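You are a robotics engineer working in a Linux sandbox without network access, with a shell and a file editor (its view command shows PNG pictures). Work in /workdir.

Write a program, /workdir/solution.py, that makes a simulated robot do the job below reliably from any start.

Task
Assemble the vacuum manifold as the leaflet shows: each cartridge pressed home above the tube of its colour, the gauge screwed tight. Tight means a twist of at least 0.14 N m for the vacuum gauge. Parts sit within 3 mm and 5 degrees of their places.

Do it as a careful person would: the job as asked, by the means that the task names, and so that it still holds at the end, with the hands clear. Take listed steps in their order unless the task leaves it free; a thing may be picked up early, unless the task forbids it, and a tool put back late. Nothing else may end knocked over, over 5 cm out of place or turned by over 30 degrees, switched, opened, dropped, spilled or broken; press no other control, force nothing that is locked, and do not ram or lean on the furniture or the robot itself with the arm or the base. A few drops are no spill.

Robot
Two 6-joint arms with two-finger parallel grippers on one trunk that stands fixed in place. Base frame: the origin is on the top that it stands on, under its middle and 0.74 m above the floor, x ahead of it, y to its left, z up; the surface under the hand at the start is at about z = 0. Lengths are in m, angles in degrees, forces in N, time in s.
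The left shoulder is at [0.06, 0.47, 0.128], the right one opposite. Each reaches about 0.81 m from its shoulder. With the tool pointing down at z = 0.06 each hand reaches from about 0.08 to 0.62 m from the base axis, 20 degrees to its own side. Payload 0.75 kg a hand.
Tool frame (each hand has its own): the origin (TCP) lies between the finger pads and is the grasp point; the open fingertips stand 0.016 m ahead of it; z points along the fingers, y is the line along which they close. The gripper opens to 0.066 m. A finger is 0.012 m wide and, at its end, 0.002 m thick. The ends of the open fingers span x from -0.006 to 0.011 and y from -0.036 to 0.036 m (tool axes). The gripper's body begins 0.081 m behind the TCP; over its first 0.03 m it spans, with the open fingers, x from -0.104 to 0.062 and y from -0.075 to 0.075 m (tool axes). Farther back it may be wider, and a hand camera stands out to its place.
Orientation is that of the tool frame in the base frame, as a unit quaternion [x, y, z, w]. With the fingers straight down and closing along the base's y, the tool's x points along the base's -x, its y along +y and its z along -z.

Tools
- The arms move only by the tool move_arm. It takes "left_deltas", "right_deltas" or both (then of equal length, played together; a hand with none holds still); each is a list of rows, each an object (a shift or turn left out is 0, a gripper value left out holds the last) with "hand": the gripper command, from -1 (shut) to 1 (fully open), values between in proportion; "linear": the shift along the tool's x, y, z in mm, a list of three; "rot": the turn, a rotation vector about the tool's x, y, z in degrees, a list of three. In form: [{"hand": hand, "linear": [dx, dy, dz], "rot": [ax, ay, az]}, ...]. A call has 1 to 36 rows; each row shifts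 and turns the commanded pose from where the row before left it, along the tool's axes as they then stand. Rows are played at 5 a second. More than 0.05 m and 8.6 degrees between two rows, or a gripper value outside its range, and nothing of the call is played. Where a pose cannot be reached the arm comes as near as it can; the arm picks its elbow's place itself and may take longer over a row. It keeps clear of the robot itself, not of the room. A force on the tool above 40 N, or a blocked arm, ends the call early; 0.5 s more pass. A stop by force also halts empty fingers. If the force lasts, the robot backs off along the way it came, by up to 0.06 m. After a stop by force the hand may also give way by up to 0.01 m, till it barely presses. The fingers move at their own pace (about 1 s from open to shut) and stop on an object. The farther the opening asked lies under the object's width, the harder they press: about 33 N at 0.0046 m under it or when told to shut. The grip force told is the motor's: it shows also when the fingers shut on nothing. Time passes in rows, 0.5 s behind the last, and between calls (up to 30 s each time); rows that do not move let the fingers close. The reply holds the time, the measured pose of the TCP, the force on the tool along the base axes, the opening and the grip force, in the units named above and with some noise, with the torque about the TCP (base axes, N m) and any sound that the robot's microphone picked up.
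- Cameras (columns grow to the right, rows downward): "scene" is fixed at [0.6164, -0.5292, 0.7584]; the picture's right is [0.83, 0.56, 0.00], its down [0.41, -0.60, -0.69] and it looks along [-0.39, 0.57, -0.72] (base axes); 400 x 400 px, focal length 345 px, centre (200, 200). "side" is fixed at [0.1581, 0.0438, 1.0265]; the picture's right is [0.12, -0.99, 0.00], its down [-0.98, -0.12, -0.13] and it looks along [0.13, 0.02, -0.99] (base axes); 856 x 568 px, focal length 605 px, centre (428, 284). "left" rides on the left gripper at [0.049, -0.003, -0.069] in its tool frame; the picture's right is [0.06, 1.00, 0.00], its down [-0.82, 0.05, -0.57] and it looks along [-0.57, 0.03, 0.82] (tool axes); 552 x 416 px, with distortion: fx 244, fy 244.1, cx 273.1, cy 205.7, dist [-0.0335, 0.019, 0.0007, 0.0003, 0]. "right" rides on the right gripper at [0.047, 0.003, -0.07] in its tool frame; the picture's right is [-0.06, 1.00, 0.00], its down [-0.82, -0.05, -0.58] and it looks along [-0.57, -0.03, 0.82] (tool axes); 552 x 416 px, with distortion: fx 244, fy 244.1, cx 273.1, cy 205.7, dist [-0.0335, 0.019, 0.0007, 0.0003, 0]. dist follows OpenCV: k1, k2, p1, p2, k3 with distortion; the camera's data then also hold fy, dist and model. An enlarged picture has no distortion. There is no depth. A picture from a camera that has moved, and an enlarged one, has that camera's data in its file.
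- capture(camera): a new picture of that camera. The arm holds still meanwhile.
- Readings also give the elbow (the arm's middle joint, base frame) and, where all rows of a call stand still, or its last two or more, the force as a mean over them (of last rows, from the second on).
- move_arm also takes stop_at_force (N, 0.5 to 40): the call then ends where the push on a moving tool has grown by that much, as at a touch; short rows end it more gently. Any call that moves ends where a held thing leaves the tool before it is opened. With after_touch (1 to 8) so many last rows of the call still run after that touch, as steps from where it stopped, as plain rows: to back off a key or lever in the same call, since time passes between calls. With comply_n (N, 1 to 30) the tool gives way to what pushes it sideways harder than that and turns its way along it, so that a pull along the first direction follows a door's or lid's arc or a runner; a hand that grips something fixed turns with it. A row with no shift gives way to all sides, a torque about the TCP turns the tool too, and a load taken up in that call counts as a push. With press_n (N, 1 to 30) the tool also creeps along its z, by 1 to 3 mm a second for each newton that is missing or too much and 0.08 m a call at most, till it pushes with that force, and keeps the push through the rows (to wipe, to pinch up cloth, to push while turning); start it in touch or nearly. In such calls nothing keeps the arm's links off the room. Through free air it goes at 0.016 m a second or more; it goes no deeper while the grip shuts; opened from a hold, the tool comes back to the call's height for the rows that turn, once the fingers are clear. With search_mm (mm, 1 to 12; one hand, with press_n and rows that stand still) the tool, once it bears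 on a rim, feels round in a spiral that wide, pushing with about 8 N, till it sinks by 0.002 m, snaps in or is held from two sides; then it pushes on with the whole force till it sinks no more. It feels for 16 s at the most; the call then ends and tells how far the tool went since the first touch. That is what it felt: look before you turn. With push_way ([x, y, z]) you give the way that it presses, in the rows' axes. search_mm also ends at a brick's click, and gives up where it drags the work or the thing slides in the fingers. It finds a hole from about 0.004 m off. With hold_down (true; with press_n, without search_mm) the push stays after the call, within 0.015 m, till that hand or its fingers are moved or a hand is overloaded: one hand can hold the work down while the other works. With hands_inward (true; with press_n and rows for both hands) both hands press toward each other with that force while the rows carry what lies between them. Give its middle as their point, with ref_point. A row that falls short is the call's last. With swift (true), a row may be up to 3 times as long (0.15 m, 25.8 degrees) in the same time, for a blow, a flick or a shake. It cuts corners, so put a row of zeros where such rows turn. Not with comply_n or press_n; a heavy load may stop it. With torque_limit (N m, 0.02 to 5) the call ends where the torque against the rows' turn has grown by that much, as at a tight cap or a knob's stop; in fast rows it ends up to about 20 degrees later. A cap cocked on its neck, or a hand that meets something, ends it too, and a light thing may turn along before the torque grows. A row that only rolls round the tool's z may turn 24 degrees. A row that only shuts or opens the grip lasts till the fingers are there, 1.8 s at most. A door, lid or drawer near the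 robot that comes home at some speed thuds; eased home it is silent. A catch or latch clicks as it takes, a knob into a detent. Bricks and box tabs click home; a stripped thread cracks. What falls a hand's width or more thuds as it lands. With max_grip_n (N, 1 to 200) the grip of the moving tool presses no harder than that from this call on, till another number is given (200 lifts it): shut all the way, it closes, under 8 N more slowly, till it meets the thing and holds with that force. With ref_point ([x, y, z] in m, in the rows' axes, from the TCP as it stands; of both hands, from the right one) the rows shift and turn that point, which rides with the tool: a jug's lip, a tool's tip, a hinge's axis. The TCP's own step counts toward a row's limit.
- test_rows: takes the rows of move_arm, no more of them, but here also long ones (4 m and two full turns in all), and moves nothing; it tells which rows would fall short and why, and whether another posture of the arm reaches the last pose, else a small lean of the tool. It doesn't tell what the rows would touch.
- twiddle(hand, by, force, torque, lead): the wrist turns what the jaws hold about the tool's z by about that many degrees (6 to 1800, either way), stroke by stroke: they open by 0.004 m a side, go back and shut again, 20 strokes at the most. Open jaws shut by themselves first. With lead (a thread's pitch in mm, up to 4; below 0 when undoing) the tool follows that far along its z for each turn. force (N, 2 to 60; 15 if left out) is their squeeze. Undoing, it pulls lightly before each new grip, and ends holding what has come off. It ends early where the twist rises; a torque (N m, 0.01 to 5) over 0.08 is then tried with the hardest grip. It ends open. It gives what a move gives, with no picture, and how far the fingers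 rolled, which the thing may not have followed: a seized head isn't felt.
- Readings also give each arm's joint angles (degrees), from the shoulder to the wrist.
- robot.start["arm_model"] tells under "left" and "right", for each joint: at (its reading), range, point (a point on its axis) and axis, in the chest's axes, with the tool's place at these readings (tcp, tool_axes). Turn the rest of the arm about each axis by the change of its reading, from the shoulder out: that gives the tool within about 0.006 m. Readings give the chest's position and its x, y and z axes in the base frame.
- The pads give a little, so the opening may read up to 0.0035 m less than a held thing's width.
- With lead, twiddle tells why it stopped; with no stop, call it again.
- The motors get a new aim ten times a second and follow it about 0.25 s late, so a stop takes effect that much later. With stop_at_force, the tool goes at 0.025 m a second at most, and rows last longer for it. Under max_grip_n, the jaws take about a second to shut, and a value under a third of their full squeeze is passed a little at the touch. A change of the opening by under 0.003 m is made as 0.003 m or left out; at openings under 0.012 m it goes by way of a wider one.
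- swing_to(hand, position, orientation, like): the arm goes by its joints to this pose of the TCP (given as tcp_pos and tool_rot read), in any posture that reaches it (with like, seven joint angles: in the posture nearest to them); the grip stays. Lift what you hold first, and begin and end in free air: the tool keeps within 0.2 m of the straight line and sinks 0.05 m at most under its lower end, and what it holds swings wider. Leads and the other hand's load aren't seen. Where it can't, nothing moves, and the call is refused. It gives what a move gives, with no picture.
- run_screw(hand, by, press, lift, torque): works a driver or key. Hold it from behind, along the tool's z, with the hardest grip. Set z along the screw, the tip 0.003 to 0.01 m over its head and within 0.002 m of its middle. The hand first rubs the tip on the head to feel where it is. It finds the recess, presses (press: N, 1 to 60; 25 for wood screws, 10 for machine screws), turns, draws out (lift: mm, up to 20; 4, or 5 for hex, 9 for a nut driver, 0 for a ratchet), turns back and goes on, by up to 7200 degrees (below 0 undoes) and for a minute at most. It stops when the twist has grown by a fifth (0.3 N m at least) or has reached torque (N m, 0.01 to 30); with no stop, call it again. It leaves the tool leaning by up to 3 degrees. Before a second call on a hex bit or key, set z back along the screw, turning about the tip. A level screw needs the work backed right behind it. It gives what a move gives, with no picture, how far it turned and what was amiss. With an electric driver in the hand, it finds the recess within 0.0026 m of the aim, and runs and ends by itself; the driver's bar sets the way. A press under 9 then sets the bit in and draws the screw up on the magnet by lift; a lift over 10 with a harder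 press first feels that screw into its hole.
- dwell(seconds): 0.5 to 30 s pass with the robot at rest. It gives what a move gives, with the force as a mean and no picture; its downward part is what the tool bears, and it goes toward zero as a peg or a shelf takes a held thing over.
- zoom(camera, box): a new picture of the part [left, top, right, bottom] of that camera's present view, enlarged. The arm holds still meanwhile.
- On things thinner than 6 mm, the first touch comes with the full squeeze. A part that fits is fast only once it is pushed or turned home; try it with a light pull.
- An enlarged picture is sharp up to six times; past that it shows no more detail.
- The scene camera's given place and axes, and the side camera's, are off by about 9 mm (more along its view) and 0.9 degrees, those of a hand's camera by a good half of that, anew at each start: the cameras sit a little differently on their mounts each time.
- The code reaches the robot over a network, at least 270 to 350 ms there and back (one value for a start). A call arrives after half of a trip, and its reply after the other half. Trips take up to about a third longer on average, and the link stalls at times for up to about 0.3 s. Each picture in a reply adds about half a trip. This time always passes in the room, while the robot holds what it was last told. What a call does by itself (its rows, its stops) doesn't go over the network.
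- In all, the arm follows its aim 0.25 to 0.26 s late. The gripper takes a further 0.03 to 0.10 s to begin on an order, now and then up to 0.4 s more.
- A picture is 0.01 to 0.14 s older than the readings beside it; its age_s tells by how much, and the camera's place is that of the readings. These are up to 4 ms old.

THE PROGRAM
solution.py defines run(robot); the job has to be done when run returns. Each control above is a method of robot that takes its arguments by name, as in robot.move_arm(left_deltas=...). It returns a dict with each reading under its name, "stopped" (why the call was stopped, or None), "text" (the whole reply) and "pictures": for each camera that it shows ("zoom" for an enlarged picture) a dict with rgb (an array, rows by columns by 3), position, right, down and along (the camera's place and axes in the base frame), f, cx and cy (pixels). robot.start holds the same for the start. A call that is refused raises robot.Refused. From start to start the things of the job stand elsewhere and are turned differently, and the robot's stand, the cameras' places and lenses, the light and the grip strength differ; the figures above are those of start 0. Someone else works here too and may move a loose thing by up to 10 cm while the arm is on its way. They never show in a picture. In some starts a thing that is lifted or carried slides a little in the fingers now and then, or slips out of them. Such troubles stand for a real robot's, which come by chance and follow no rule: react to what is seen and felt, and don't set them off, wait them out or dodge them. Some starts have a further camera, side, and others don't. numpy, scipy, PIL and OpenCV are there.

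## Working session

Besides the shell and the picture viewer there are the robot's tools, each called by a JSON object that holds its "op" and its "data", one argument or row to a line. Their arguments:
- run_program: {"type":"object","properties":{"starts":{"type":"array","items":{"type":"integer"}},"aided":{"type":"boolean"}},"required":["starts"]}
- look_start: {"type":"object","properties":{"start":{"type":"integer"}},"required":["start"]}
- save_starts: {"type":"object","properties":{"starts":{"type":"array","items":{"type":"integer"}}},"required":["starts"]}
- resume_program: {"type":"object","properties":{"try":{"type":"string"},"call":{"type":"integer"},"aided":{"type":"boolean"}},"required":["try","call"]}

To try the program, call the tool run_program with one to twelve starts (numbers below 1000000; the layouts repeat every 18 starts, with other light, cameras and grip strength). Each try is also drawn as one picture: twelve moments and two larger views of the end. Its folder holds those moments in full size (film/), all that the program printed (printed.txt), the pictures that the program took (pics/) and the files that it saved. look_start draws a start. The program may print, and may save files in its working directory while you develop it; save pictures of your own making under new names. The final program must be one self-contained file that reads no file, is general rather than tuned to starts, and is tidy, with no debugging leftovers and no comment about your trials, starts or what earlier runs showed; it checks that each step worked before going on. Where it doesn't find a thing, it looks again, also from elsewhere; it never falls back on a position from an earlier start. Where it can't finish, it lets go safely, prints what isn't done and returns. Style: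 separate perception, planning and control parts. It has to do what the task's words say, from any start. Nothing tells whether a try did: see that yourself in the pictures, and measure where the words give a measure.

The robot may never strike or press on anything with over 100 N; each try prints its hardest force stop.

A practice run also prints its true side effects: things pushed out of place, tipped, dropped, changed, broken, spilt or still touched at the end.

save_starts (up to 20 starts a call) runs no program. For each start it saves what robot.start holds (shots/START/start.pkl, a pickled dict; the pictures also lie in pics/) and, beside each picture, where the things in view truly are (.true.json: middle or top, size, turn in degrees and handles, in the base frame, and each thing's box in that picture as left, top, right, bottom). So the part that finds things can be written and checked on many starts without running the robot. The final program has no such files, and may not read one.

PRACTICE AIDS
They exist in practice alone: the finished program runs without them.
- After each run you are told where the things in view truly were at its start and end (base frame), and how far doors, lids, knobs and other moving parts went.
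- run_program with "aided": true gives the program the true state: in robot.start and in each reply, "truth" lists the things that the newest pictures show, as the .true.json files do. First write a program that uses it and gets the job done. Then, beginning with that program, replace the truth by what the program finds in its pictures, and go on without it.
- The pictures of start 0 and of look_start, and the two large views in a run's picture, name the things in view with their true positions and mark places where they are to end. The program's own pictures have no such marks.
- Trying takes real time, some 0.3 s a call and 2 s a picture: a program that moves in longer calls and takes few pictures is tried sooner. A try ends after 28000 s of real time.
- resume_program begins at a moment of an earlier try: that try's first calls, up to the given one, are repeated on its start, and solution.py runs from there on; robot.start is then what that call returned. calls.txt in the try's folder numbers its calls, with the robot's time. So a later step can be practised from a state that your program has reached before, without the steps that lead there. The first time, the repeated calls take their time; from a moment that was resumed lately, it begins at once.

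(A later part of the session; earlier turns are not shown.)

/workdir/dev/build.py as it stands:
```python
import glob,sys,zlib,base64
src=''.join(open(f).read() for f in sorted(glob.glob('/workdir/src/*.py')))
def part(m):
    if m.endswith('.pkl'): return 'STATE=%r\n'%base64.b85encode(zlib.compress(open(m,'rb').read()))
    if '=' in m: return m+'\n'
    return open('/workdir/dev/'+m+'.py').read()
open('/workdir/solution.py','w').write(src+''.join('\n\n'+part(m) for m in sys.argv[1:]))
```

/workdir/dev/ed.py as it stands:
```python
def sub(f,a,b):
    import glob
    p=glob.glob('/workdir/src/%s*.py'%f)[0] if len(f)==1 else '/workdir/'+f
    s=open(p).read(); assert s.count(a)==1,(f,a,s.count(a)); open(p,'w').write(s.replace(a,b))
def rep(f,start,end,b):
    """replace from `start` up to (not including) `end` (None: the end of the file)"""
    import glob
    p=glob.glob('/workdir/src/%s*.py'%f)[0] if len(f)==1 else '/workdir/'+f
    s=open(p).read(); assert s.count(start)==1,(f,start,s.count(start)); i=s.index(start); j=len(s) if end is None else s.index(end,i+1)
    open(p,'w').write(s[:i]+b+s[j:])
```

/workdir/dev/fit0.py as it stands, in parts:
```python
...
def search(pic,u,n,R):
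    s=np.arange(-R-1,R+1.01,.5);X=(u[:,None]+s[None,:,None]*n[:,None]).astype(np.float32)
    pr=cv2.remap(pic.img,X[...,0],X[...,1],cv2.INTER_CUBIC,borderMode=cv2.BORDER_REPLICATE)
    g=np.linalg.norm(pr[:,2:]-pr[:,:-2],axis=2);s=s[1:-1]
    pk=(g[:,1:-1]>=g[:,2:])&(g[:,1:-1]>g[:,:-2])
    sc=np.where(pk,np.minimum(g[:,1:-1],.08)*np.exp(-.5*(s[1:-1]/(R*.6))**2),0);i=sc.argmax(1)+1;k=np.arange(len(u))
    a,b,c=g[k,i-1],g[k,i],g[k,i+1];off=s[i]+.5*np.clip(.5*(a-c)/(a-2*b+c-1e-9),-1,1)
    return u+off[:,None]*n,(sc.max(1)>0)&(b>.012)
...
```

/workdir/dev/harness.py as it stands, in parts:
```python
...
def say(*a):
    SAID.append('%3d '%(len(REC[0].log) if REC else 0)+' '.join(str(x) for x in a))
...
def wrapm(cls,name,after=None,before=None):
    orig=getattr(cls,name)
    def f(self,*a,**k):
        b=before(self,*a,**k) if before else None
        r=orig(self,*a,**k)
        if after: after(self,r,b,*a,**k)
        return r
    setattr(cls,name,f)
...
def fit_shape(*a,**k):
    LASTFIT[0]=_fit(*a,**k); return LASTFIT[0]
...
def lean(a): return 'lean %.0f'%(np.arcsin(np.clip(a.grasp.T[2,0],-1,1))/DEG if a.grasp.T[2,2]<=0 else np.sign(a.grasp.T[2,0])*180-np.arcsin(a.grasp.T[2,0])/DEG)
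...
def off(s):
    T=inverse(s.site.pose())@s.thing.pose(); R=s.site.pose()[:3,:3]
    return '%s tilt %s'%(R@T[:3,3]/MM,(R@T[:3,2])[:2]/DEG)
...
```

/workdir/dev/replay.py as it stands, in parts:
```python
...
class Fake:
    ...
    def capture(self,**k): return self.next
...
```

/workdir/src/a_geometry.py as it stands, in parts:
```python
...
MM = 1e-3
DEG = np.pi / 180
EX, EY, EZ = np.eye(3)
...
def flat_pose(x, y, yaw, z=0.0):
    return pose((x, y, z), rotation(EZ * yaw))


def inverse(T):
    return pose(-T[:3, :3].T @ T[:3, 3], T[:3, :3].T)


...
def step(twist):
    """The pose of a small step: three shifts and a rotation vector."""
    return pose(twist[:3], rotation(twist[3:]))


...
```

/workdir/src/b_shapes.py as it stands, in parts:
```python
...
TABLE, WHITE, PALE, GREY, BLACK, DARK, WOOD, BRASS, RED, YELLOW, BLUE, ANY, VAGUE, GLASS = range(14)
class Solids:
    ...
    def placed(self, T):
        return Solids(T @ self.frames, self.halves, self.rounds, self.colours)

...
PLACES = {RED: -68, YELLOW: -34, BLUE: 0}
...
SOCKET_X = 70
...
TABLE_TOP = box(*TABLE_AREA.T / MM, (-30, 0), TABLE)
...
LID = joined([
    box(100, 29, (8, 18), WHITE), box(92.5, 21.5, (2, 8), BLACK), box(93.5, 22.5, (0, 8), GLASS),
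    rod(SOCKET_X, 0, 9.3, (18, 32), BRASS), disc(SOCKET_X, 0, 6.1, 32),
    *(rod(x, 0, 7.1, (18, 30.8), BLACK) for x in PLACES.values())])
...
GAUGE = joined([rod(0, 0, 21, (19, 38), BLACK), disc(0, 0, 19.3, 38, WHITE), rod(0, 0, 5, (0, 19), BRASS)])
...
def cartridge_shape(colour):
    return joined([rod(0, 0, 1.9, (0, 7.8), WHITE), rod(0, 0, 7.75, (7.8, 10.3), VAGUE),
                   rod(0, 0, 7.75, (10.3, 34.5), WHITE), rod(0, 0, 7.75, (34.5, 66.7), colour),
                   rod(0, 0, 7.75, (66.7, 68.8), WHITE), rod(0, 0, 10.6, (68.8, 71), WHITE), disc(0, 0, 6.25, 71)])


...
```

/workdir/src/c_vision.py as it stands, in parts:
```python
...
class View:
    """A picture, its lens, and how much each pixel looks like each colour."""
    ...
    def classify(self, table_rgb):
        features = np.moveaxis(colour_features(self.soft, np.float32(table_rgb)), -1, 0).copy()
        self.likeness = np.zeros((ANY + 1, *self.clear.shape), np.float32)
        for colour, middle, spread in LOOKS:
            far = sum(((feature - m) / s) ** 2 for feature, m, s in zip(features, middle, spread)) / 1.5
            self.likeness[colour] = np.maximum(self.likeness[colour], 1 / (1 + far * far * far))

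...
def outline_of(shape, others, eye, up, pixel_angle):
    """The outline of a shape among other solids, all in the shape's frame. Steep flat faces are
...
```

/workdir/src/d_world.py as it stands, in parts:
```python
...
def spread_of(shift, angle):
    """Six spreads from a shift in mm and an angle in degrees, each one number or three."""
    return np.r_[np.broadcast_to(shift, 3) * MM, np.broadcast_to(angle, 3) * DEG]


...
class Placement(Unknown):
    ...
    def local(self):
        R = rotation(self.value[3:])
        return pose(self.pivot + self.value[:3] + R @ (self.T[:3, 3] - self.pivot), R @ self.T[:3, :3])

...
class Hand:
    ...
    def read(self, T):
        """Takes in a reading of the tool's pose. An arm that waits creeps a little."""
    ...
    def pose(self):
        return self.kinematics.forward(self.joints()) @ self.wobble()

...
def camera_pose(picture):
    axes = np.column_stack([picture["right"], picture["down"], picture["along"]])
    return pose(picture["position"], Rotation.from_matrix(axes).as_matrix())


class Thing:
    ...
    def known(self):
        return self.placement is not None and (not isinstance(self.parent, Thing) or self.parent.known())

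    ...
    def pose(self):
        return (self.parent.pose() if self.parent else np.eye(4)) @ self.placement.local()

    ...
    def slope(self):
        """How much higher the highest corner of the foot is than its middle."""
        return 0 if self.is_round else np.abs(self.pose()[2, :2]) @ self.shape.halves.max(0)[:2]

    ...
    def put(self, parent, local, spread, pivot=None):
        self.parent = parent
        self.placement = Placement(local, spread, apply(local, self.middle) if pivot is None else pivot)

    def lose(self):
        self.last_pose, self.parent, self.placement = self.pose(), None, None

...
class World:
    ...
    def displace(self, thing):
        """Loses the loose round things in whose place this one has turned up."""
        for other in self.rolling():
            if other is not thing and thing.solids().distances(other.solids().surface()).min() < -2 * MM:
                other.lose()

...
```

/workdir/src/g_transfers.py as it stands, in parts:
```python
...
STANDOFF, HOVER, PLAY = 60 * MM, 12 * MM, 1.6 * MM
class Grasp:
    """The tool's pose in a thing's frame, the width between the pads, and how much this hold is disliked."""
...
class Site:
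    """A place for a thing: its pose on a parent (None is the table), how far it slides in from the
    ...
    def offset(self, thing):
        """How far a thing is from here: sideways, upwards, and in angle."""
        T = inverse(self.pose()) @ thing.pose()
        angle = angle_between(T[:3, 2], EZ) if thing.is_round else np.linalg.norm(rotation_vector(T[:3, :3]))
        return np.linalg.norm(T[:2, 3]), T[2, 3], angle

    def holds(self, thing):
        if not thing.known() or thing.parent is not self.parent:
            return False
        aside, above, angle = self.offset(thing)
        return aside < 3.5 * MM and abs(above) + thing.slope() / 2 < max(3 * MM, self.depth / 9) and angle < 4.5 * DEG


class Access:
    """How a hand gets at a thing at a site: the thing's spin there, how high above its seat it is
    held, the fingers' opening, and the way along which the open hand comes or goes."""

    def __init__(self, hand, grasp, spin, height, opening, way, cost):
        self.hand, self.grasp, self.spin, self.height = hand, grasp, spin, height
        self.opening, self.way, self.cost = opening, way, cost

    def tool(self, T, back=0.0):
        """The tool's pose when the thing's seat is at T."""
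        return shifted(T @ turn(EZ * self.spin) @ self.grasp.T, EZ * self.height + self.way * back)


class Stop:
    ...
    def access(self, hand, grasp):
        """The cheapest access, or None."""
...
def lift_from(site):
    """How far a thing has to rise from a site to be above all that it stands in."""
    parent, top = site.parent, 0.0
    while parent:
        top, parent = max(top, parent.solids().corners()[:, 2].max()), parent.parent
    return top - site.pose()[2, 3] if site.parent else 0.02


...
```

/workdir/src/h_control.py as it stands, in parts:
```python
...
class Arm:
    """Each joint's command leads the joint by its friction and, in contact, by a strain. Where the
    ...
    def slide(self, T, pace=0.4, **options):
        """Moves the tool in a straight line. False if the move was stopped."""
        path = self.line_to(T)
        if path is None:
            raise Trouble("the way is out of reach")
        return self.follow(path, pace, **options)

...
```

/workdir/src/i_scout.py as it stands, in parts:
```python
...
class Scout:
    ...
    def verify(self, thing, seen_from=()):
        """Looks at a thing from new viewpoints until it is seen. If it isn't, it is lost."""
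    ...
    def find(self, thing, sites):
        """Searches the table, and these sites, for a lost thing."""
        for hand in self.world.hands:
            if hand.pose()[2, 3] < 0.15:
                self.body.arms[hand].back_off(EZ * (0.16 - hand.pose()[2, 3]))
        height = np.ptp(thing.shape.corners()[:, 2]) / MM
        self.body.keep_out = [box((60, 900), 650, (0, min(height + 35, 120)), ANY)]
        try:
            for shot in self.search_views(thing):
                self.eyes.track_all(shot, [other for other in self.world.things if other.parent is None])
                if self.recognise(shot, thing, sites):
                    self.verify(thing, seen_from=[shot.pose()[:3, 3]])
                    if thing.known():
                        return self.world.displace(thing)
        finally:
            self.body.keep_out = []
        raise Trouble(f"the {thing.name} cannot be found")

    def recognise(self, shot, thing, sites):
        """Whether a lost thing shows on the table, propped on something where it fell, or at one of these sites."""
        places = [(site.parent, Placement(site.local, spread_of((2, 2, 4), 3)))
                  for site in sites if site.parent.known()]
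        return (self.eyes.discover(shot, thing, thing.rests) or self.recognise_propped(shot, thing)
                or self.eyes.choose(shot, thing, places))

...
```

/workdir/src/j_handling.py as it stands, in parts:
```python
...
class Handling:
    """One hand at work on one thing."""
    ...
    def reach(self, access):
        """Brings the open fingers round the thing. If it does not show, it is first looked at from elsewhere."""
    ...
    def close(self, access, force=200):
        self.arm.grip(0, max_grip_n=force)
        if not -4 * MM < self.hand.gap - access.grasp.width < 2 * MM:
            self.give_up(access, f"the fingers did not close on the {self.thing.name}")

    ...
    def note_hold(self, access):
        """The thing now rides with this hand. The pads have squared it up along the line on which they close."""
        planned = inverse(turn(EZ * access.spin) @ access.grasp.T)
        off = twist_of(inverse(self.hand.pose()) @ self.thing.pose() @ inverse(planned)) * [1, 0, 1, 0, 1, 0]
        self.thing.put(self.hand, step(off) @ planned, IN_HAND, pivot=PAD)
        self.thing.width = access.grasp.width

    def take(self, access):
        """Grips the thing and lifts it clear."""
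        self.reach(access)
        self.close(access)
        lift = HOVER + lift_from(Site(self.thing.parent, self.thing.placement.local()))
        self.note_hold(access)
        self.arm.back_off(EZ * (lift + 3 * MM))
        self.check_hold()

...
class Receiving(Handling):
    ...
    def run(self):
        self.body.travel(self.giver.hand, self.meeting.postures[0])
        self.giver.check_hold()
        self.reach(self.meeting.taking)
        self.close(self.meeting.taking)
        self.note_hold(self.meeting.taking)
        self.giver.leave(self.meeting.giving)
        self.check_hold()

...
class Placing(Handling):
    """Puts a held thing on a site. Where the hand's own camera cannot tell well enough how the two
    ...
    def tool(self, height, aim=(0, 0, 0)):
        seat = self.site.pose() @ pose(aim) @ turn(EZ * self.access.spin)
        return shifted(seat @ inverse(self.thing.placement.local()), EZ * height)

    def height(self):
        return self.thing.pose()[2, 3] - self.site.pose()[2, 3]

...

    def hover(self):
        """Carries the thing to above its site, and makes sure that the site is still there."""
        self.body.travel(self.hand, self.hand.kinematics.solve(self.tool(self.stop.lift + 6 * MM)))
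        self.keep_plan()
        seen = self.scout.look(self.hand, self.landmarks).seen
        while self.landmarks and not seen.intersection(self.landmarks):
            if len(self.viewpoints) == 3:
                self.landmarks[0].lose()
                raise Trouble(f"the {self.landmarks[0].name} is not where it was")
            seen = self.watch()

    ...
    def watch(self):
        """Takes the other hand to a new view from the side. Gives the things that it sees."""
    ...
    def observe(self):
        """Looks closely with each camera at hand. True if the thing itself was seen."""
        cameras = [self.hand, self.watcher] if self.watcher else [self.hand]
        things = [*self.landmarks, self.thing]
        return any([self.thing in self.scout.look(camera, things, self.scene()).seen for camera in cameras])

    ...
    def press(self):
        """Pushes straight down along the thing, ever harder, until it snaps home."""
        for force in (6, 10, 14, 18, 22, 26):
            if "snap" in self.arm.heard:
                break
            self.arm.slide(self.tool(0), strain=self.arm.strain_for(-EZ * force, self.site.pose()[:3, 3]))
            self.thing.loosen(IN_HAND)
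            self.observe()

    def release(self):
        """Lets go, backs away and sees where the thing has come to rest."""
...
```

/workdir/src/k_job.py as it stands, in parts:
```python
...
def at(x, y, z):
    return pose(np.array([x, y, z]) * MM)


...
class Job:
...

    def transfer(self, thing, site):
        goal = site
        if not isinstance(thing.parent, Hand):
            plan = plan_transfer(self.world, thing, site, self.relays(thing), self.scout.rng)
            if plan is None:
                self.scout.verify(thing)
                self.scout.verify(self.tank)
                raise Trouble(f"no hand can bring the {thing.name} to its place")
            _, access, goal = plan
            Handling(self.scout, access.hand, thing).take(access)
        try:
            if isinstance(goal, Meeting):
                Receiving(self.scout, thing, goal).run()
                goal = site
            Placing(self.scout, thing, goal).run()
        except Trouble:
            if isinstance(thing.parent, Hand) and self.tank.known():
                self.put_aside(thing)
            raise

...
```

```bash
cd /workdir; d=runs/049_start139; awk '$1>=255 && $1<=312' $d/calls.txt | awk '{printf "%s:%s:%s ",$1,int($2),substr($4,1,1)}' | fold -w 200; echo; echo; awk '$1>=300' runs/049_start142/calls.txt | awk '{printf "%s:%s:%s ",$1,int($2),substr($4,1,1)}' | fold -w 200; cat > solution.py <<'E'
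def run(robot):
    print(robot.start["text"][:900])
    r = robot.capture(camera="right")
    for t in r["truth"]:
        if "cartridge" in t["name"] or "lid" in t["name"]:
            print({k: v for k, v in t.items() if k != "box"})
E
```

```text
255:518:m 256:520:m 257:522:m 258:524:m 259:525:m 260:527:m 261:529:m 262:531:m 263:533:m 264:535:m 265:536:m 266:537:m 267:539:m 268:540:c 269:540:z 270:541:t 271:547:m 272:547:t 273:551:m 274:552:c 
275:554:m 276:555:z 277:557:m 278:558:t 279:560:m 280:561:z 281:561:t 282:563:m 283:564:c 284:566:m 285:566:z 286:569:m 287:571:m 288:572:m 289:575:m 290:575:z 291:575:c 292:576:t 293:582:m 294:582:z 
295:583:c 296:585:m 297:585:z 298:586:t 299:591:m 300:591:c 301:592:z 302:592:z 303:595:m 304:597:m 305:598:m 306:599:z 307:599:z 308:602:m 309:603:m 310:605:m 311:606:z 312:607:z 

300:623:t 301:628:m 302:629:z 303:631:m 304:631:t 305:633:m 306:633:c 307:634:t 308:638:m 309:638:c 310:641:m 311:641:z 312:642:z 313:644:m 314:646:m 315:646:z 316:647:z 317:649:m 318:651:m 319:653:m 
320:654:z 321:654:z 322:656:t 323:660:m 324:660:t 325:668:m 326:668:c 327:671:m 328:671:z 329:674:m 330:675:m 331:677:m 332:678:z 333:679:t 334:686:m 335:686:z 336:687:c 337:689:m 338:689:z 339:690:t 
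340:694:m 341:695:c 342:695:z 343:696:z 344:698:m 345:700:m 346:703:m 347:704:m 348:705:z 349:705:z 350:708:m 351:708:z 352:709:z 353:711:m 354:712:m 355:715:m 356:715:z 357:716:z 358:717:t 359:722:m 
360:722:t 361:726:m 362:726:c 363:729:m 364:729:z 365:731:m 366:733:m 367:735:m 368:737:m 369:737:z 370:738:t 371:746:m 372:748:m 373:748:z 374:749:c 375:751:m 376:751:z 377:752:t 378:756:m 379:757:c 
380:757:z 381:758:z 382:761:m 383:763:m 384:764:m 385:766:m 386:768:m 387:769:z 388:769:z 389:772:m 390:772:z 391:773:z 392:776:m 393:776:z 394:777:z 395:779:m 396:780:z 397:780:z 398:783:m 399:784:z 
400:785:z 401:787:m 402:787:z 403:788:z 404:791:m 405:791:z 406:792:z 407:794:m 408:796:m 409:797:z 410:797:z 411:799:t 412:806:m 413:806:t 414:808:m 415:808:z 416:809:t 417:813:m 
```

{"op": "resume_program", "data": {
  "try": "049_start139",
  "call": 343,
  "aided": true
}}

```text
start 139: the program ran to its end; ended at 658 s after 1 calls; force stops 0; side effects: yellow cartridge is still touched; picture: runs/051_start139/film.png
truly, at the start (base frame, m): manifold tank middle [0.198, -0.003, 0.053], turned -165.0 degrees; collection rack middle [0.424, 0.349, 0.042], turned -44.0 degrees; manifold lid middle [0.103, 0.231, 0.016], turned -96.0 degrees; red collection tube middle [0.26, -0.19, 0.042], turned -94.0 degrees; yellow collection tube middle [0.256, -0.24, 0.042], turned -94.0 degrees; blue collection tube middle [0.263, -0.14, 0.042], turned -94.0 degrees; vacuum gauge middle [0.283, -0.296, 0.04], turned -94.0 degrees; red cartridge middle [0.397, -0.158, 0.009], turned -51.0 degrees; yellow cartridge middle [0.248, 0.166, 0.009], turned -97.0 degrees; blue cartridge middle [0.137, -0.157, 0.009], turned -20.0 degrees; cartridge stand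 middle [0.288, -0.222, 0.016], turned -94.0 degrees; leaflet middle [0.558, 0.016, 0.133], turned -88.0 degrees
truly, at the end (base frame, m): manifold tank middle [0.198, -0.003, 0.053], turned -165.0 degrees; collection rack middle [0.208, -0.001, 0.056], turned -165.0 degrees; manifold lid middle [0.208, 0.0, 0.116], turned -165.0 degrees; red collection tube middle [0.275, 0.017, 0.057], turned -45.0 degrees; yellow collection tube middle [0.241, 0.007, 0.057], turned -23.0 degrees; blue collection tube middle [0.208, -0.001, 0.057], turned -45.0 degrees; vacuum gauge middle [0.14, -0.018, 0.14], turned -45.0 degrees; red cartridge middle [0.274, 0.018, 0.157], turned -24.0 degrees; yellow cartridge middle [0.239, 0.011, 0.156], turned 144.0 degrees; blue cartridge middle [0.137, -0.157, 0.009], turned -20.0 degrees; cartridge stand middle [0.286, -0.225, 0.016], turned -94.0 degrees; leaflet middle [0.558, 0.016, 0.133], turned -88.0 degrees
time_s: 657.8
left_tcp_pos: [0.2258, 0.0043, 0.1837]
left_tool_rot: [0.83, -0.213, 0.504, 0.108]
left_contact_force: [1.5, -0.5, 24.4]
left_mean force: [2.02, -1.54, 24.28]
left_ft_torque: [-0.31, -0.35, -0.36]
left_finger_gap: 0.0139
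left_grip_force: 33.2
left_joint angles: [88.8, 11.5, 0.0, 104.7, -72.9, 55.0, -78.5]
left_elbow: [0.062, 0.352, 0.41]
right_tcp_pos: [0.2201, -0.0878, 0.2659]
right_tool_rot: [-0.564, 0.73, 0.253, 0.293]
right_contact_force: [0.7, -0.2, 2.2]
right_mean force: [-0.14, 0.45, 2.02]
right_ft_torque: [-0.14, -0.01, 0.03]
right_finger_gap: 0.0661
right_grip_force: 0.0
right_joint angles: [61.5, -15.5, 0.0, 110.7, 18.0, 41.9, -22.6]
right_elbow: [0.0489, -0.49, 0.4331]
left joints allow a turn about the tool's z of: [90.0, -250.0]
chest position: [-0.0001, -0.0002, 0.1281]
chest axes: [[1.0, 0.0, 0.0002], [0.0, 1.0, 0.0], [-0.0002, 0.0, 1.0]]
{'name': 'manifold lid', 'centre': [0.208, 0.0, 0.116], 'size': [0.2, 0.058, 0.032], 'yaw': -165.0, 'tilt': 0, 'foot_top_z': [0.1, 0.132]}
{'name': 'red cartridge', 'centre': [0.274, 0.018, 0.157], 'size': [0.021, 0.021, 0.071], 'yaw': -24.0, 'tilt': 0, 'foot_top_z': [0.121, 0.192]}
{'name': 'yellow cartridge', 'centre': [0.239, 0.011, 0.156], 'size': [0.021, 0.021, 0.071], 'yaw': 144.0, 'tilt': 6, 'foot_top_z': [0.12, 0.193]}
{'name': 'blue cartridge', 'centre': [0.137, -0.157, 0.009], 'size': [0.021, 0.021, 0.071], 'yaw': -20.0, 'tilt': 87, 'foot_top_z': [-0.003, 0.021]}
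{'name': 'cartridge stand', 'centre': [0.286, -0.225, 0.016], 'size': [0.22, 0.11, 0.032], 'yaw': -94.0, 'tilt': 0, 'foot_top_z': [0.0, 0.032]}
```

```bash
cd /workdir; cp dev/solution_049.txt solution.py; export OMP_NUM_THREADS=1 OPENBLAS_NUM_THREADS=1; python3 - <<'E'
import pickle,glob,collections
C=collections.Counter()
for f in sorted(glob.glob('/workdir/runs/048_*/log.pkl'))+sorted(glob.glob('/workdir/runs/050_*/log.pkl')):
    L=pickle.load(open(f,'rb'))
    for n,k,r in L['log']:
        if r.get('heard'): C[n,str(r['heard'])]+=1
        elif 'heard' in r['text'] or 'sound' in r['text']: C[n,'text']+=1
print(C)
E
cat > dev/k16.py <<'E'
import glob,json,sys
exec(''.join(open(f).read() for f in sorted(glob.glob('/workdir/src/*.py'))))
np.set_printoptions(precision=1,suppress=True,linewidth=190)
d='/workdir/runs/049_start139'
calls=[l.split() for l in open(d+'/calls.txt')]; calls=[c for c in calls if len(c)>3 and c[3] in('capture','zoom')]
pics=[p for p in sorted(glob.glob(d+'/pics/*.png'),key=lambda p:int(p.split('/')[-1].split('_')[0])) if not p.split('/')[-1].startswith('000')]
M={int(c[0]):p for c,p in zip(calls,pics)}
lid=flat_pose(0.208,0,-165*DEG,0.1); rng=np.random.default_rng(0)
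base=LID+cartridge_shape(RED).placed(at(PLACES[RED],0,21.5))+GAUGE.placed(at(SOCKET_X,0,22)); Y=cartridge_shape(YELLOW); seat=at(PLACES[YELLOW],0,21.5)
for n in map(int,sys.argv[1:]):
    p=json.load(open(M[n][:-4]+'.json')); p['rgb']=cv2.imread(M[n])[:,:,::-1].copy(); v=View(p)
    rgb=v.soft.reshape(-1,3)+1; g=rgb[:,1]/rgb[:,0]; ok=(g>1.2)&(rgb[:,1]>70)&(rgb[:,2]<rgb[:,1]); v.classify(np.median(rgb[ok],0))
    v.clear[(v.soft.max(2)<32)]=1
    cam=camera_pose(p); best=None
    def out(shape,others): return lambda T:outline_of(shape,others,inverse(T)[:3,3],EZ,1/v.focal)
    for k in range(14):
        G=step(rng.normal(0,1,6)*spread_of(5,2.5)*(k>0))@inverse(cam)@lid
        f=fit_shape(v,out(base,TABLE_TOP.placed(inverse(lid))+Y.placed(seat)),G,np.diag(spread_of(6,3)**2),rng)
        f=f and fit_shape(v,out(base,TABLE_TOP.placed(inverse(lid))+Y.placed(seat)),f.T,np.diag(spread_of(2,1)**2),rng)
        if f and (not best or f.quality>best.quality): best=f
    b=None
    for h in (0,4,16):
        f=fit_shape(v,out(Y,(TABLE_TOP.placed(inverse(lid))+base).placed(inverse(seat@at(0,0,h)))),best.T@seat@at(0,0,h),np.diag(spread_of((1,1,3),(4,4,1))**2),rng)
        if f and (not b or f.quality>b.quality): b=f
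    T=inverse(best.T@seat)@b.T
    print(n,'lid q%.2f yellow q%.2f'%(best.quality,b.quality),'foot',T[:3,3]/MM,'tilt',T[:2,2]/DEG,'seen from',inverse(best.T@seat)[:3,3]/MM,flush=True)
E
python3 dev/k16.py 334 339 342 345 380 386 389 392 404 409 408 434 440 443 463 462
```

```text
Counter({('move_arm', 'snap'): 42})
334 lid q0.70 yellow q0.62 foot [-2.3 -2.6 15.1] tilt [0.3 0.1] seen from [ 83.8 160.7 157.5]
339 lid q0.70 yellow q0.65 foot [-1.  -2.3 -0.9] tilt [-1.8  1.2] seen from [ 84.7 161.8 156. ]
342 lid q0.70 yellow q0.63 foot [-1.2 -2.4 -1. ] tilt [-1.6 -0.7] seen from [ 85.  161.4 155.7]
345 lid q0.70 yellow q0.64 foot [-1.3 -1.9 -0.9] tilt [ 2.6 -4.7] seen from [ 85.7 161.9 155.2]
380 lid q0.30 yellow q0.49 foot [ 0.8 -0.2  3.8] tilt [-3.7 -6.9] seen from [ -88.5 -174.5  141.9]
386 lid q0.36 yellow q0.50 foot [0.7 0.4 2.3] tilt [ 2.2 -6.5] seen from [ -80.9 -172.7  161.5]
389 lid q0.37 yellow q0.48 foot [0.6 0.7 0.5] tilt [ 1.4 -5.4] seen from [ -81.5 -172.4  160.9]
392 lid q0.37 yellow q0.47 foot [ 1.9  2.1 -0.6] tilt [-0.3 -5.4] seen from [ -83.1 -168.   160.2]
404 lid q0.41 yellow q0.44 foot [ 0.4  1.1 -0.3] tilt [5.5 3.4] seen from [ -85.7 -171.4  159.1]
409 lid q0.22 yellow q0.03 foot [-0.1 -0.4 12.6] tilt [-2.3  0.3] seen from [-134.8 -124.1  178.5]
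408 lid q0.52 yellow q0.77 foot [-1.2 -2.5 -1.5] tilt [-0.3 -0.2] seen from [ 74.9 100.9 111.3]
434 lid q0.53 yellow q0.63 foot [ 0.8 -1.1  1.7] tilt [-1.7  0.5] seen from [-98.8 184.5 128.9]
440 lid q0.55 yellow q0.67 foot [ 0.7 -1.  -0.1] tilt [0.9 0.1] seen from [-99.1 176.8 139.3]
443 lid q0.57 yellow q0.42 foot [ 0.5 -0.5  2. ] tilt [-7.1 14. ] seen from [-101.1  174.7  139.4]
463 lid q0.61 yellow q0.80 foot [ 0.9 -1.1  0.1] tilt [-0.7  1.9] seen from [-105.2  165.7  138. ]
462 lid q0.40 yellow q0.54 foot [-0.4  1.9  0. ] tilt [-0.7  0.6] seen from [  49.9 -113.2  103.9]
```

```bash
cd /workdir; python3 - <<'E'
import glob,re,numpy as np
early=[];after=[]
for f in sorted(glob.glob('/workdir/runs/0[345]*_*/notes.txt')):
    t=open(f).read()
    for m in re.finditer(r'PUT (\w+) cartridge on lid(.*?)(PLACED|TROUBLE)([^\n]*)',t,re.S):
        b=m.group(2); i=b.rfind('  IN ')
        if m.group(3)=='TROUBLE' : continue
        L=[l for l in b.split('\n') if re.search('HEARD|slide|foot|  IN |grip',l)]
        k=[j for j,l in enumerate(L) if '  IN ' in l]
        if not k: continue
        k=k[-1]; F=lambda l:float(re.search(r'F \[(.*)\]',l).group(1).split()[2]); Z=lambda l:float(re.search(r'foot \[(.*?)\]',l).group(1).split()[2])
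        if 'HEARD' in b[i:] or 'HEARD' not in b:
            s=[]
            for l in L[k-3:]:
                if 'grip' in l: break
                s.append('SNAP' if 'HEARD' in l else 'F%.0f'%F(l) if 'slide' in l else 'z%.1f'%Z(l) if 'foot' in l else '|')
            print(f.split('/')[-2],m.group(1),' '.join(s))
        else:
            sl=[l for l in L[:k] if 'slide' in l]; early.append((F(sl[-1]),Z(L[k-1]), 'HEARD' in L[k-3]))
        after.append(float(re.search(r'\[(.*?)\]',m.group(4)).group(1).split()[2]) if '[' in m.group(4) else np.nan)
e=np.array(early,float); print(len(e),'F',np.percentile(e[:,0],[0,5,25,50,75,95,100]),'z',np.percentile(e[:,1],[0,5,25,50,75,95,100]),'in 2nd',e[:,2].mean()); print('after',np.nanpercentile(after,[0,5,50,95,100]))
E
```

```text
039_start77 red F6 F8 z4.8 | SNAP F13 z0.5 F4
043_start85 blue F10 F11 z5.3 | F12 z4.9 SNAP F17 z0.5 F-0
043_start89 red F8 F11 z4.7 | SNAP F15 z0.3 F-2
043_start95 red F-2 F9 z4.5 | SNAP F10 z0.2 F2
043_start95 blue F8 F12 z4.6 | SNAP F15 z-0.3 F0
044_start103 blue F10 F8 z5.9 | F12 z5.3 SNAP F17 z0.7 F-0
044_start106 yellow F9 F10 z4.5 | SNAP F17 z0.6 F3
044_start107 yellow F5 F11 z4.7 | SNAP F18 z0.9 F4
044_start98 red F9 F10 z5.3 | SNAP F16 z0.8 F0
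045_start114 yellow F7 F11 z4.4 | SNAP F16 z0.4 F-6
048_start121 blue F11 F10 z4.8 | SNAP F19 z0.5 F4
048_start126 blue F7 F11 z4.8 | SNAP F16 z0.6 F3
048_start131 red F4 F6 z5.2 | F6 z5.2 SNAP F18 z0.4 F2
050_start139 blue F10 F10 z4.9 | SNAP F6 z1.1 F-2
175 F [ 7.9   9.4  10.7  11.9  13.45 15.2  17.1 ] z [-0.1  0.2  0.5  0.7  0.9  1.1  2. ] in 2nd 1.0
after [-0.6   0.4   0.7   1.06  1.3 ]
```

```bash
cd /workdir; cp -r src src_bak_049; cat > /tmp/e.py <<'E'
exec(open('/workdir/dev/ed.py').read())
rep('g','''    def holds(self, thing):''','''class Access:''','''    def is_entered_by(self, thing):
        """Whether a round thing stands in this site's mouth, if not yet at its seat."""
        aside, above, angle = self.offset(thing)
        return aside < 5 * MM and abs(above) < self.depth and angle < 15 * DEG

    def seats(self, thing):
        aside, above, angle = self.offset(thing)
        return aside < 3.5 * MM and abs(above) + thing.slope() / 2 < max(3 * MM, self.depth / 9) and angle < 4.5 * DEG

    def holds(self, thing):
        return thing.known() and thing.parent is self.parent and self.seats(thing)


''')
sub('i','''                    if thing.known():
                        return self.world.displace(thing)
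''','''                    if thing.known():
                        self.world.displace(thing)
                        return self.assign(thing, sites)
''')
sub('i','''    def recognise(self, shot, thing, sites):''','''    def assign(self, thing, sites):
        """A thing that was taken for loose, but stands at one of these sites, rides on that site's parent."""
        for site in sites:
            if thing.parent is None and site.parent.known():
                if site.seats(thing) or site.snaps and site.is_entered_by(thing):
                    thing.put(site.parent, inverse(site.parent.pose()) @ thing.pose(), spread_of(2, 2))
                    return self.verify(thing)

    def recognise(self, shot, thing, sites):''')
sub('j','''    def take(self, access):
        """Grips the thing and lifts it clear."""
        self.reach(access)
        self.close(access)
        lift = HOVER + lift_from(Site(self.thing.parent, self.thing.placement.local()))
        self.note_hold(access)
        self.arm.back_off''','''    def grasp(self, access):
        self.reach(access)
        self.close(access)
        self.note_hold(access)

    def take(self, access):
        """Grips the thing and lifts it clear."""
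        lift = HOVER + lift_from(Site(self.thing.parent, self.thing.placement.local()))
        self.grasp(access)
        self.arm.back_off''')
sub('j','''        self.reach(self.meeting.taking)
        self.close(self.meeting.taking)
        self.note_hold(self.meeting.taking)
''','''        self.grasp(self.meeting.taking)
''')
sub('j','''        """Pushes straight down along the thing, ever harder, until it snaps home."""
        for force in (6, 10, 14, 18, 22, 26):
            if "snap" in self.arm.heard:
                break
''','''        """Pushes straight down along the thing, ever harder, until it is heard to snap or seen to be home."""
        for force in (6, 9, 12, 15):
            if "snap" in self.arm.heard or self.height() < 2.5 * MM:
                break
''')
sub('j','''    def hover(self):''','''    def press_in_place(self, taking):
        """Finishes with a thing that was gripped where it stood in the site's mouth."""
        standing = inverse(self.site.pose()) @ self.thing.pose()
        spin = np.arctan2(standing[1, 0], standing[0, 0])
        self.access = Access(self.hand, Grasp(inverse(self.held), self.thing.width), spin, 0, taking.opening,
                             taking.way, 0)
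        self.arm.heard = ""
        try:
            self.watch()
            self.observe()
            self.press()
        finally:
            if self.thing.parent is self.hand:
                self.release()

    def hover(self):''')
sub('k','''            _, access, goal = plan
            Handling(self.scout, access.hand, thing).take(access)
''','''            _, access, goal = plan
            handling = Handling(self.scout, access.hand, thing)
            if site.snaps and site.is_entered_by(thing):
                handling.grasp(access)
                return Placing(self.scout, thing, site).press_in_place(access)
            handling.take(access)
''')
sub('k','''    def transfer(self, thing, site):
''','''    def transfer(self, thing, site):
        """One go at bringing a thing to its site. What may have snapped in is not lifted, lest the lid come along."""
''')
E
python3 /tmp/e.py; cat > dev/snap.py <<'E'
_call2=Arm.call
def _deaf(s,**k):
    r=_call2(s,**k); s.heard=''; return r
Arm.call=_deaf
PROV={'red cartridge':'shallow','yellow cartridge':'lose','blue cartridge':'shallow lose'}
_go=Placing.go_down; _press=Placing.press; _rel=Placing.release
def _godown(s,height,aim=(0,0,0)):
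    if 'shallow' in PROV.get(s.thing.name,'') and s.site.snaps: return s.arm.slide(s.tool(3.5*MM,aim),pace=0.2,strain=0)
    return _go(s,height,aim)
def _pr(s):
    if 'shallow' in PROV.get(s.thing.name,''): return say('PROVOKED no press')
    return _press(s)
def _re(s):
    _rel(s)
    if s.site.snaps and 'lose' in PROV.pop(s.thing.name,'') and s.thing.known(): say('PROVOKED lose'); s.thing.lose()
Placing.go_down=_godown; Placing.press=_pr; Placing.release=_re
wrapm(Placing,'press_in_place',before=lambda s,a:say('PRESS IN PLACE',s.thing.name,lean(a),off(s)),after=lambda s,r,b,a:say('PRESSED',off(s) if s.thing.known() else 'LOST'))
wrapm(Scout,'assign',after=lambda s,r,b,t,sites:say('ASSIGNED',t.name,t.parent and t.parent.name))
E
python3 dev/lint.py; python3 dev/build.py; awk 'length>120' solution.py; python3 dev/build.py harness LIMIT=620 snap
```

```text
once: ['__add__']
attrs never read: []
unused in extend {'parent'}
unused in approach {'blind'}
```

```bash
cd /workdir; cat > /tmp/e.py <<'E'
exec(open('/workdir/dev/ed.py').read())
sub('i','''                    if thing.known():
                        self.world.displace(thing)
                        return self.assign(thing, sites)
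''','''                    self.assign(thing, sites)
                    if thing.known():
                        return self.world.displace(thing)
''')
sub('i','''            if thing.parent is None and site.parent.known():
                if site.seats(thing) or site.snaps and site.is_entered_by(thing):
''','''            if thing.known() and thing.parent is None and site.parent.known():
                if site.is_entered_by(thing) if thing.is_round else site.seats(thing):
''')
sub('i','''                    return self.verify(thing)
''','''                    self.verify(thing)
''')
E
python3 /tmp/e.py; python3 dev/build.py harness LIMIT=620 snap; python3 -c "import ast;ast.parse(open('solution.py').read())"
```

```text
(no output)
```

{"op": "run_program", "data": {
  "starts": [122,128,131,136]
}}

```text
start 122: the program ran to its end; ended at 1177 s after 621 calls; force stops 0; side effects: none; picture: runs/052_start122/film.png
truly, at the start (base frame, m): manifold tank middle [0.354, -0.006, 0.053], turned 13.0 degrees; collection rack middle [0.417, 0.225, 0.042], turned 71.0 degrees; manifold lid middle [0.047, 0.261, 0.016], turned 118.0 degrees; red collection tube middle [0.181, -0.218, 0.042], turned -76.0 degrees; yellow collection tube middle [0.193, -0.266, 0.042], turned -76.0 degrees; blue collection tube middle [0.169, -0.169, 0.042], turned -76.0 degrees; vacuum gauge middle [0.235, -0.313, 0.04], turned -76.0 degrees; red cartridge middle [0.349, -0.139, 0.009], turned -80.0 degrees; yellow cartridge middle [0.308, 0.195, 0.009], turned -18.0 degrees; blue cartridge middle [0.365, -0.307, 0.009], turned -95.0 degrees; cartridge stand middle [0.217, -0.24, 0.016], turned -76.0 degrees; leaflet middle [0.615, 0.065, 0.133],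 turned -94.0 degrees
truly, at the end (base frame, m): manifold tank middle [0.354, -0.005, 0.053], turned 13.0 degrees; collection rack middle [0.344, -0.007, 0.056], turned 14.0 degrees; manifold lid middle [0.344, -0.006, 0.116], turned 13.0 degrees; red collection tube middle [0.278, -0.022, 0.057], turned -36.0 degrees; yellow collection tube middle [0.312, -0.015, 0.057], turned -28.0 degrees; blue collection tube middle [0.344, -0.007, 0.057], turned -56.0 degrees; vacuum gauge middle [0.412, 0.009, 0.14], turned -60.0 degrees; red cartridge middle [0.356, -0.135, 0.036], turned 149.0 degrees; yellow cartridge middle [0.308, 0.195, 0.009], turned -18.0 degrees; blue cartridge middle [0.365, -0.307, 0.009], turned -95.0 degrees; cartridge stand middle [0.216, -0.241, 0.016], turned -76.0 degrees; leaflet middle [0.615, 0.065, 0.133], turned -94.0 degrees
t" not in self.robot.test_rows(**{self.hand.name + "_deltas": rows})["text"]
                                     ~~~~~~~~~~~~~~~~~~~~^^^^^^^^^^^^^^^^^^^^^^^^^^^^^^^^^^^^^^
  File "solution.py", line 2615, in f
    if len(self.log)>globals().get('LIMIT',700): raise RuntimeError('call limit')
                                                 ^^^^^^^^^^^^^^^^^^^^^^^^^^^^^^^^
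RuntimeError: call limit

start 128: the program ran to its end; ended at 1172 s after 621 calls; force stops 0; side effects: blue cartridge is still touched; picture: runs/052_start128/film.png
truly, at the start (base frame, m): manifold tank middle [0.267, 0.031, 0.053], turned -109.0 degrees; collection rack middle [0.337, 0.336, 0.042], turned -63.0 degrees; manifold lid middle [0.059, 0.256, 0.016], turned 31.0 degrees; red collection tube middle [0.206, -0.255, 0.042], turned -76.0 degrees; yellow collection tube middle [0.219, -0.303, 0.042], turned -76.0 degrees; blue collection tube middle [0.194, -0.206, 0.042], turned -76.0 degrees; vacuum gauge middle [0.261, -0.349, 0.04], turned -76.0 degrees; red cartridge middle [0.127, 0.0, 0.009], turned 169.0 degrees; yellow cartridge middle [0.067, -0.275, 0.009], turned 71.0 degrees; blue cartridge middle [0.388, -0.1, 0.009], turned 98.0 degrees; cartridge stand middle [0.243, -0.276, 0.016], turned -76.0 degrees; leaflet middle [0.56, -0.042, 0.133], turned -96.0 degrees
truly, at the end (base frame, m): manifold tank middle [0.267, 0.032, 0.053], turned -109.0 degrees; collection rack middle [0.269, 0.042, 0.056], turned -109.0 degrees; manifold lid middle [0.271, 0.041, 0.116], turned -109.0 degrees; red collection tube middle [0.29, 0.106, 0.057], turned -63.0 degrees; yellow collection tube middle [0.28, 0.073, 0.057], turned -38.0 degrees; blue collection tube middle [0.269, 0.041, 0.057], turned -66.0 degrees; vacuum gauge middle [0.249, -0.025, 0.14], turned -50.0 degrees; red cartridge middle [0.293, 0.106, 0.157], turned 144.0 degrees; yellow cartridge middle [0.282, 0.073, 0.157], turned -38.0 degrees; blue cartridge middle [0.273, 0.039, 0.166], turned -47.0 degrees; leaflet middle [0.56, -0.042, 0.133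], turned -96.0 degrees; cartridge stand middle [0.241, -0.278, 0.016], turned -76.0 degrees
t" not in self.robot.test_rows(**{self.hand.name + "_deltas": rows})["text"]
                                     ~~~~~~~~~~~~~~~~~~~~^^^^^^^^^^^^^^^^^^^^^^^^^^^^^^^^^^^^^^
  File "solution.py", line 2615, in f
    if len(self.log)>globals().get('LIMIT',700): raise RuntimeError('call limit')
                                                 ^^^^^^^^^^^^^^^^^^^^^^^^^^^^^^^^
RuntimeError: call limit

start 131: the program ran to its end; ended at 1164 s after 621 calls; force stops 0; side effects: red cartridge is still touched; picture: runs/052_start131/film.png
truly, at the start (base frame, m): manifold tank middle [0.391, 0.137, 0.053], turned -98.0 degrees; collection rack middle [0.503, 0.381, 0.042], turned 41.0 degrees; manifold lid middle [0.157, 0.292, 0.016], turned -19.0 degrees; red collection tube middle [0.198, -0.06, 0.042], turned -104.0 degrees; yellow collection tube middle [0.186, -0.109, 0.042], turned -104.0 degrees; blue collection tube middle [0.211, -0.012, 0.042], turned -104.0 degrees; vacuum gauge middle [0.201, -0.169, 0.04], turned -104.0 degrees; red cartridge middle [0.386, -0.137, 0.009], turned 8.0 degrees; yellow cartridge middle [0.254, 0.135, 0.008], turned 117.0 degrees; blue cartridge middle [0.31, -0.051, 0.008], turned -45.0 degrees; cartridge stand middle [0.22, -0.097, 0.016], turned -104.0 degrees; leaflet middle [0.637, 0.03, 0.133], turned -85.0 degrees
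truly, at the end (base frame, m): manifold tank middle [0.391, 0.137, 0.053], turned -98.0 degrees; collection rack middle [0.394, 0.146, 0.056], turned -98.0 degrees; manifold lid middle [0.392, 0.147, 0.116], turned -98.0 degrees; red collection tube middle [0.403, 0.213, 0.057], turned -38.0 degrees; yellow collection tube middle [0.398, 0.179, 0.057], turned -38.0 degrees; blue collection tube middle [0.394, 0.145, 0.057], turned 142.0 degrees; vacuum gauge middle [0.382, 0.078, 0.14], turned -77.0 degrees; red cartridge middle [0.4, 0.215, 0.17], turned -160.0 degrees; yellow cartridge middle [0.254, 0.135, 0.008], turned 117.0 degrees; blue cartridge middle [0.31, -0.051, 0.008], turned -45.0 degrees; leaflet middle [0.637, 0.03, 0.133], turned -85.0 degrees; cartridge stand middle [0.22, -0.096, 0.016], turned -105.0 degrees
t" not in self.robot.test_rows(**{self.hand.name + "_deltas": rows})["text"]
                                     ~~~~~~~~~~~~~~~~~~~~^^^^^^^^^^^^^^^^^^^^^^^^^^^^^^^^^^^^^^
  File "solution.py", line 2615, in f
    if len(self.log)>globals().get('LIMIT',700): raise RuntimeError('call limit')
                                                 ^^^^^^^^^^^^^^^^^^^^^^^^^^^^^^^^
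RuntimeError: call limit

start 136: the program ran to its end; ended at 1138 s after 599 calls; force stops 0; side effects: none; picture: runs/052_start136/film.png
truly, at the start (base frame, m): manifold tank middle [0.252, -0.09, 0.053], turned 21.0 degrees; collection rack middle [0.299, 0.115, 0.042], turned 35.0 degrees; manifold lid middle [0.115, 0.126, 0.016], turned 80.0 degrees; red collection tube middle [0.215, -0.275, 0.042], turned -90.0 degrees; yellow collection tube middle [0.215, -0.325, 0.042], turned -90.0 degrees; blue collection tube middle [0.215, -0.225, 0.042], turned -90.0 degrees; vacuum gauge middle [0.245, -0.38, 0.04], turned -90.0 degrees; red cartridge middle [0.082, -0.228, 0.009], turned -165.0 degrees; yellow cartridge middle [0.381, -0.379, 0.009], turned -69.0 degrees; blue cartridge middle [0.363, -0.261, 0.009], turned 49.0 degrees; cartridge stand middle [0.245, -0.305, 0.016], turned -90.0 degrees
truly, at the end (base frame, m): manifold tank middle [0.252, -0.09, 0.053], turned 21.0 degrees; collection rack middle [0.242, -0.093, 0.056], turned 21.0 degrees; manifold lid middle [0.242, -0.095, 0.116], turned 21.0 degrees; red collection tube middle [0.179, -0.117, 0.057], turned -29.0 degrees; yellow collection tube middle [0.211, -0.105, 0.057], turned -19.0 degrees; blue collection tube middle [0.242, -0.093, 0.057], turned -39.0 degrees; vacuum gauge middle [0.307, -0.07, 0.14], turned -58.0 degrees; red cartridge middle [0.178, -0.119, 0.157], turned 111.0 degrees; yellow cartridge middle [0.21, -0.107, 0.157], turned -19.0 degrees; blue cartridge middle [0.189, -0.17, 0.009], turned 105.0 degrees; cartridge stand middle [0.244, -0.305, 0.016], turned -90.0 degrees; top plate middle [0.225, 0.815, 0.014], turned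 -84.0 degrees
Stopped: no hand can bring the blue cartridge to its place. Not done: blue cartridge.
```

```bash
cd /workdir; cp dev/solution_049.txt solution.py; for s in 122 131 136; do echo == $s; awk '/TAKE .* red cart/{p=1} p' runs/052_start$s/notes.txt | grep "TAKE\|PUT\|HEARD\| IN \|PLACED\|PRESS\|PROV\|ASSIGN\|TROUBLE\|FIND" | cut -c1-100 | awk '{k=$2 $3; if(k==last && ($2=="NOT")){printf " %s",$4} else {printf "\n%s",$0}; last=k}' | head -32; done
```

```text
== 122

288 TAKE right red cartridge t=581 lean 90 open 38 cost 0.1
299 PUT red cartridge on lid t=604 h 0 open 29 cost 0.4
314   NOT IN 9.0 + 0.0 7.5 8.1 7.6
347 TROUBLE the red cartridge has shifted in the fingers
347 PUT red cartridge on None t=673 h 0 open 29 cost 0.0
360 PLACED red cartridge [-0.8 -1.3 -0. ] tilt [-38.7 -42.2] 
360 TAKE right red cartridge t=698 lean 75 open 38 cost 0.0
372 PUT red cartridge on lid t=717 h 0 open 29 cost 0.3
386   NOT IN 7.7 + 0.0 10.4 8.5 7.8 8.6 7.9 10.0 7.7 7.8 7.9
479 TROUBLE the red cartridge does not go in
479 PUT red cartridge on None t=865 h 0 open 29 cost 0.0
492 PLACED red cartridge [ 0.7 -0.5  0.1] tilt [-46.1  34. ] 
492 TAKE right red cartridge t=890 lean 60 open 38 cost 0.1
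513 PUT red cartridge on lid t=921 h 0 open 29 cost 0.2
532   NOT IN 7.6 + 0.0 7.5
554   IN 7.3 + 0.0
554 PROVOKED no press
557    HEARD thud
572 PLACED red cartridge LOST 
572 FIND red cartridge t=1022
586 ASSIGNED red cartridge None
586 TAKE right red cartridge t=1077 lean -135 open 38 cost 1.0
603 TROUBLE the red cartridge is not where it was
603 FIND red cartridge t=1113
616 ASSIGNED red cartridge None
616 TAKE right red cartridge t=1162 lean 112 open 38 cost 0.3== 131

324 TAKE right red cartridge t=714 lean 75 open 38 cost 0.0
336 PUT red cartridge on lid t=737 h 0 open 29 cost 2.0
353   NOT IN 9.2 + 0.0 9.2 8.2 10.4 9.3 8.8 10.1 9.5 9.5 7.6
450 TROUBLE the red cartridge has shifted in the fingers
450 PUT red cartridge on None t=894 h 0 open 29 cost 0.4
463 PLACED red cartridge [0.  0.2 0.2] tilt [  3.4 -57.2] 
463 TAKE right red cartridge t=922 lean 75 open 38 cost 0.1
473 PUT red cartridge on lid t=937 h 0 open 29 cost 1.8
488   NOT IN 9.1 + 0.0 8.2 8.1 10.2 9.2 8.9 9.7 9.9 10.4 10.1
593 TROUBLE the red cartridge does not go in
593 PUT red cartridge on None t=1113 h 0 open 29 cost 0.7
606 PLACED red cartridge [-0.6  2.1  0.3] tilt [55.1 15.7] 
606 TAKE right red cartridge t=1138 lean 75 open 38 cost 0.4
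616 PUT red cartridge on lid t=1153 h 0 open 29 cost 1.8
621 PUT red cartridge on None t=1164 h 0 open 29 cost 0.4== 136

254 TAKE right red cartridge t=520 lean -90 open 38 cost 0.0
263 PUT red cartridge on lid t=535 h 0 open 29 cost 0.4
278   NOT IN 7.5 + 0.0 8.1
299   IN 7.3 + 0.0
299 PROVOKED no press
317 PLACED red cartridge LOST 
317 FIND red cartridge t=622
326 ASSIGNED red cartridge None
326 TAKE right red cartridge t=655 lean 90 open 38 cost 0.1
335 PUT red cartridge on lid t=672 h 0 open 29 cost 0.3
349    HEARD snap
351   IN 0.4 + 0.0
356 PLACED red cartridge [-0.1 -0.5  0.8] tilt [ 0.4 -0.1] 
356 TAKE right yellow cartridge t=704 lean -60 open 38 cost 0.1
368 PUT yellow cartridge on lid t=728 h 0 open 29 cost 0.2
382    HEARD snap
384   IN 0.7 + 0.0
389 PROVOKED lose
389 PLACED yellow cartridge LOST 
389 FIND yellow cartridge t=760
411 ASSIGNED yellow cartridge lid
411 TAKE right blue cartridge t=836 lean 75 open 38 cost 0.0
426 TROUBLE the blue cartridge is not where it was
426 FIND blue cartridge t=861
433 ASSIGNED blue cartridge None
433 TAKE right blue cartridge t=873 lean 75 open 38 cost 0.0
442 PUT blue cartridge on lid t=887 h 0 open 29 cost 0.3
456   NOT IN 7.6 + 0.0 7.6 7.6 7.6 8.4 7.5
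523   IN 7.2 + 0.0
523 PROVOKED no press
543 PLACED blue cartridge LOST 
```

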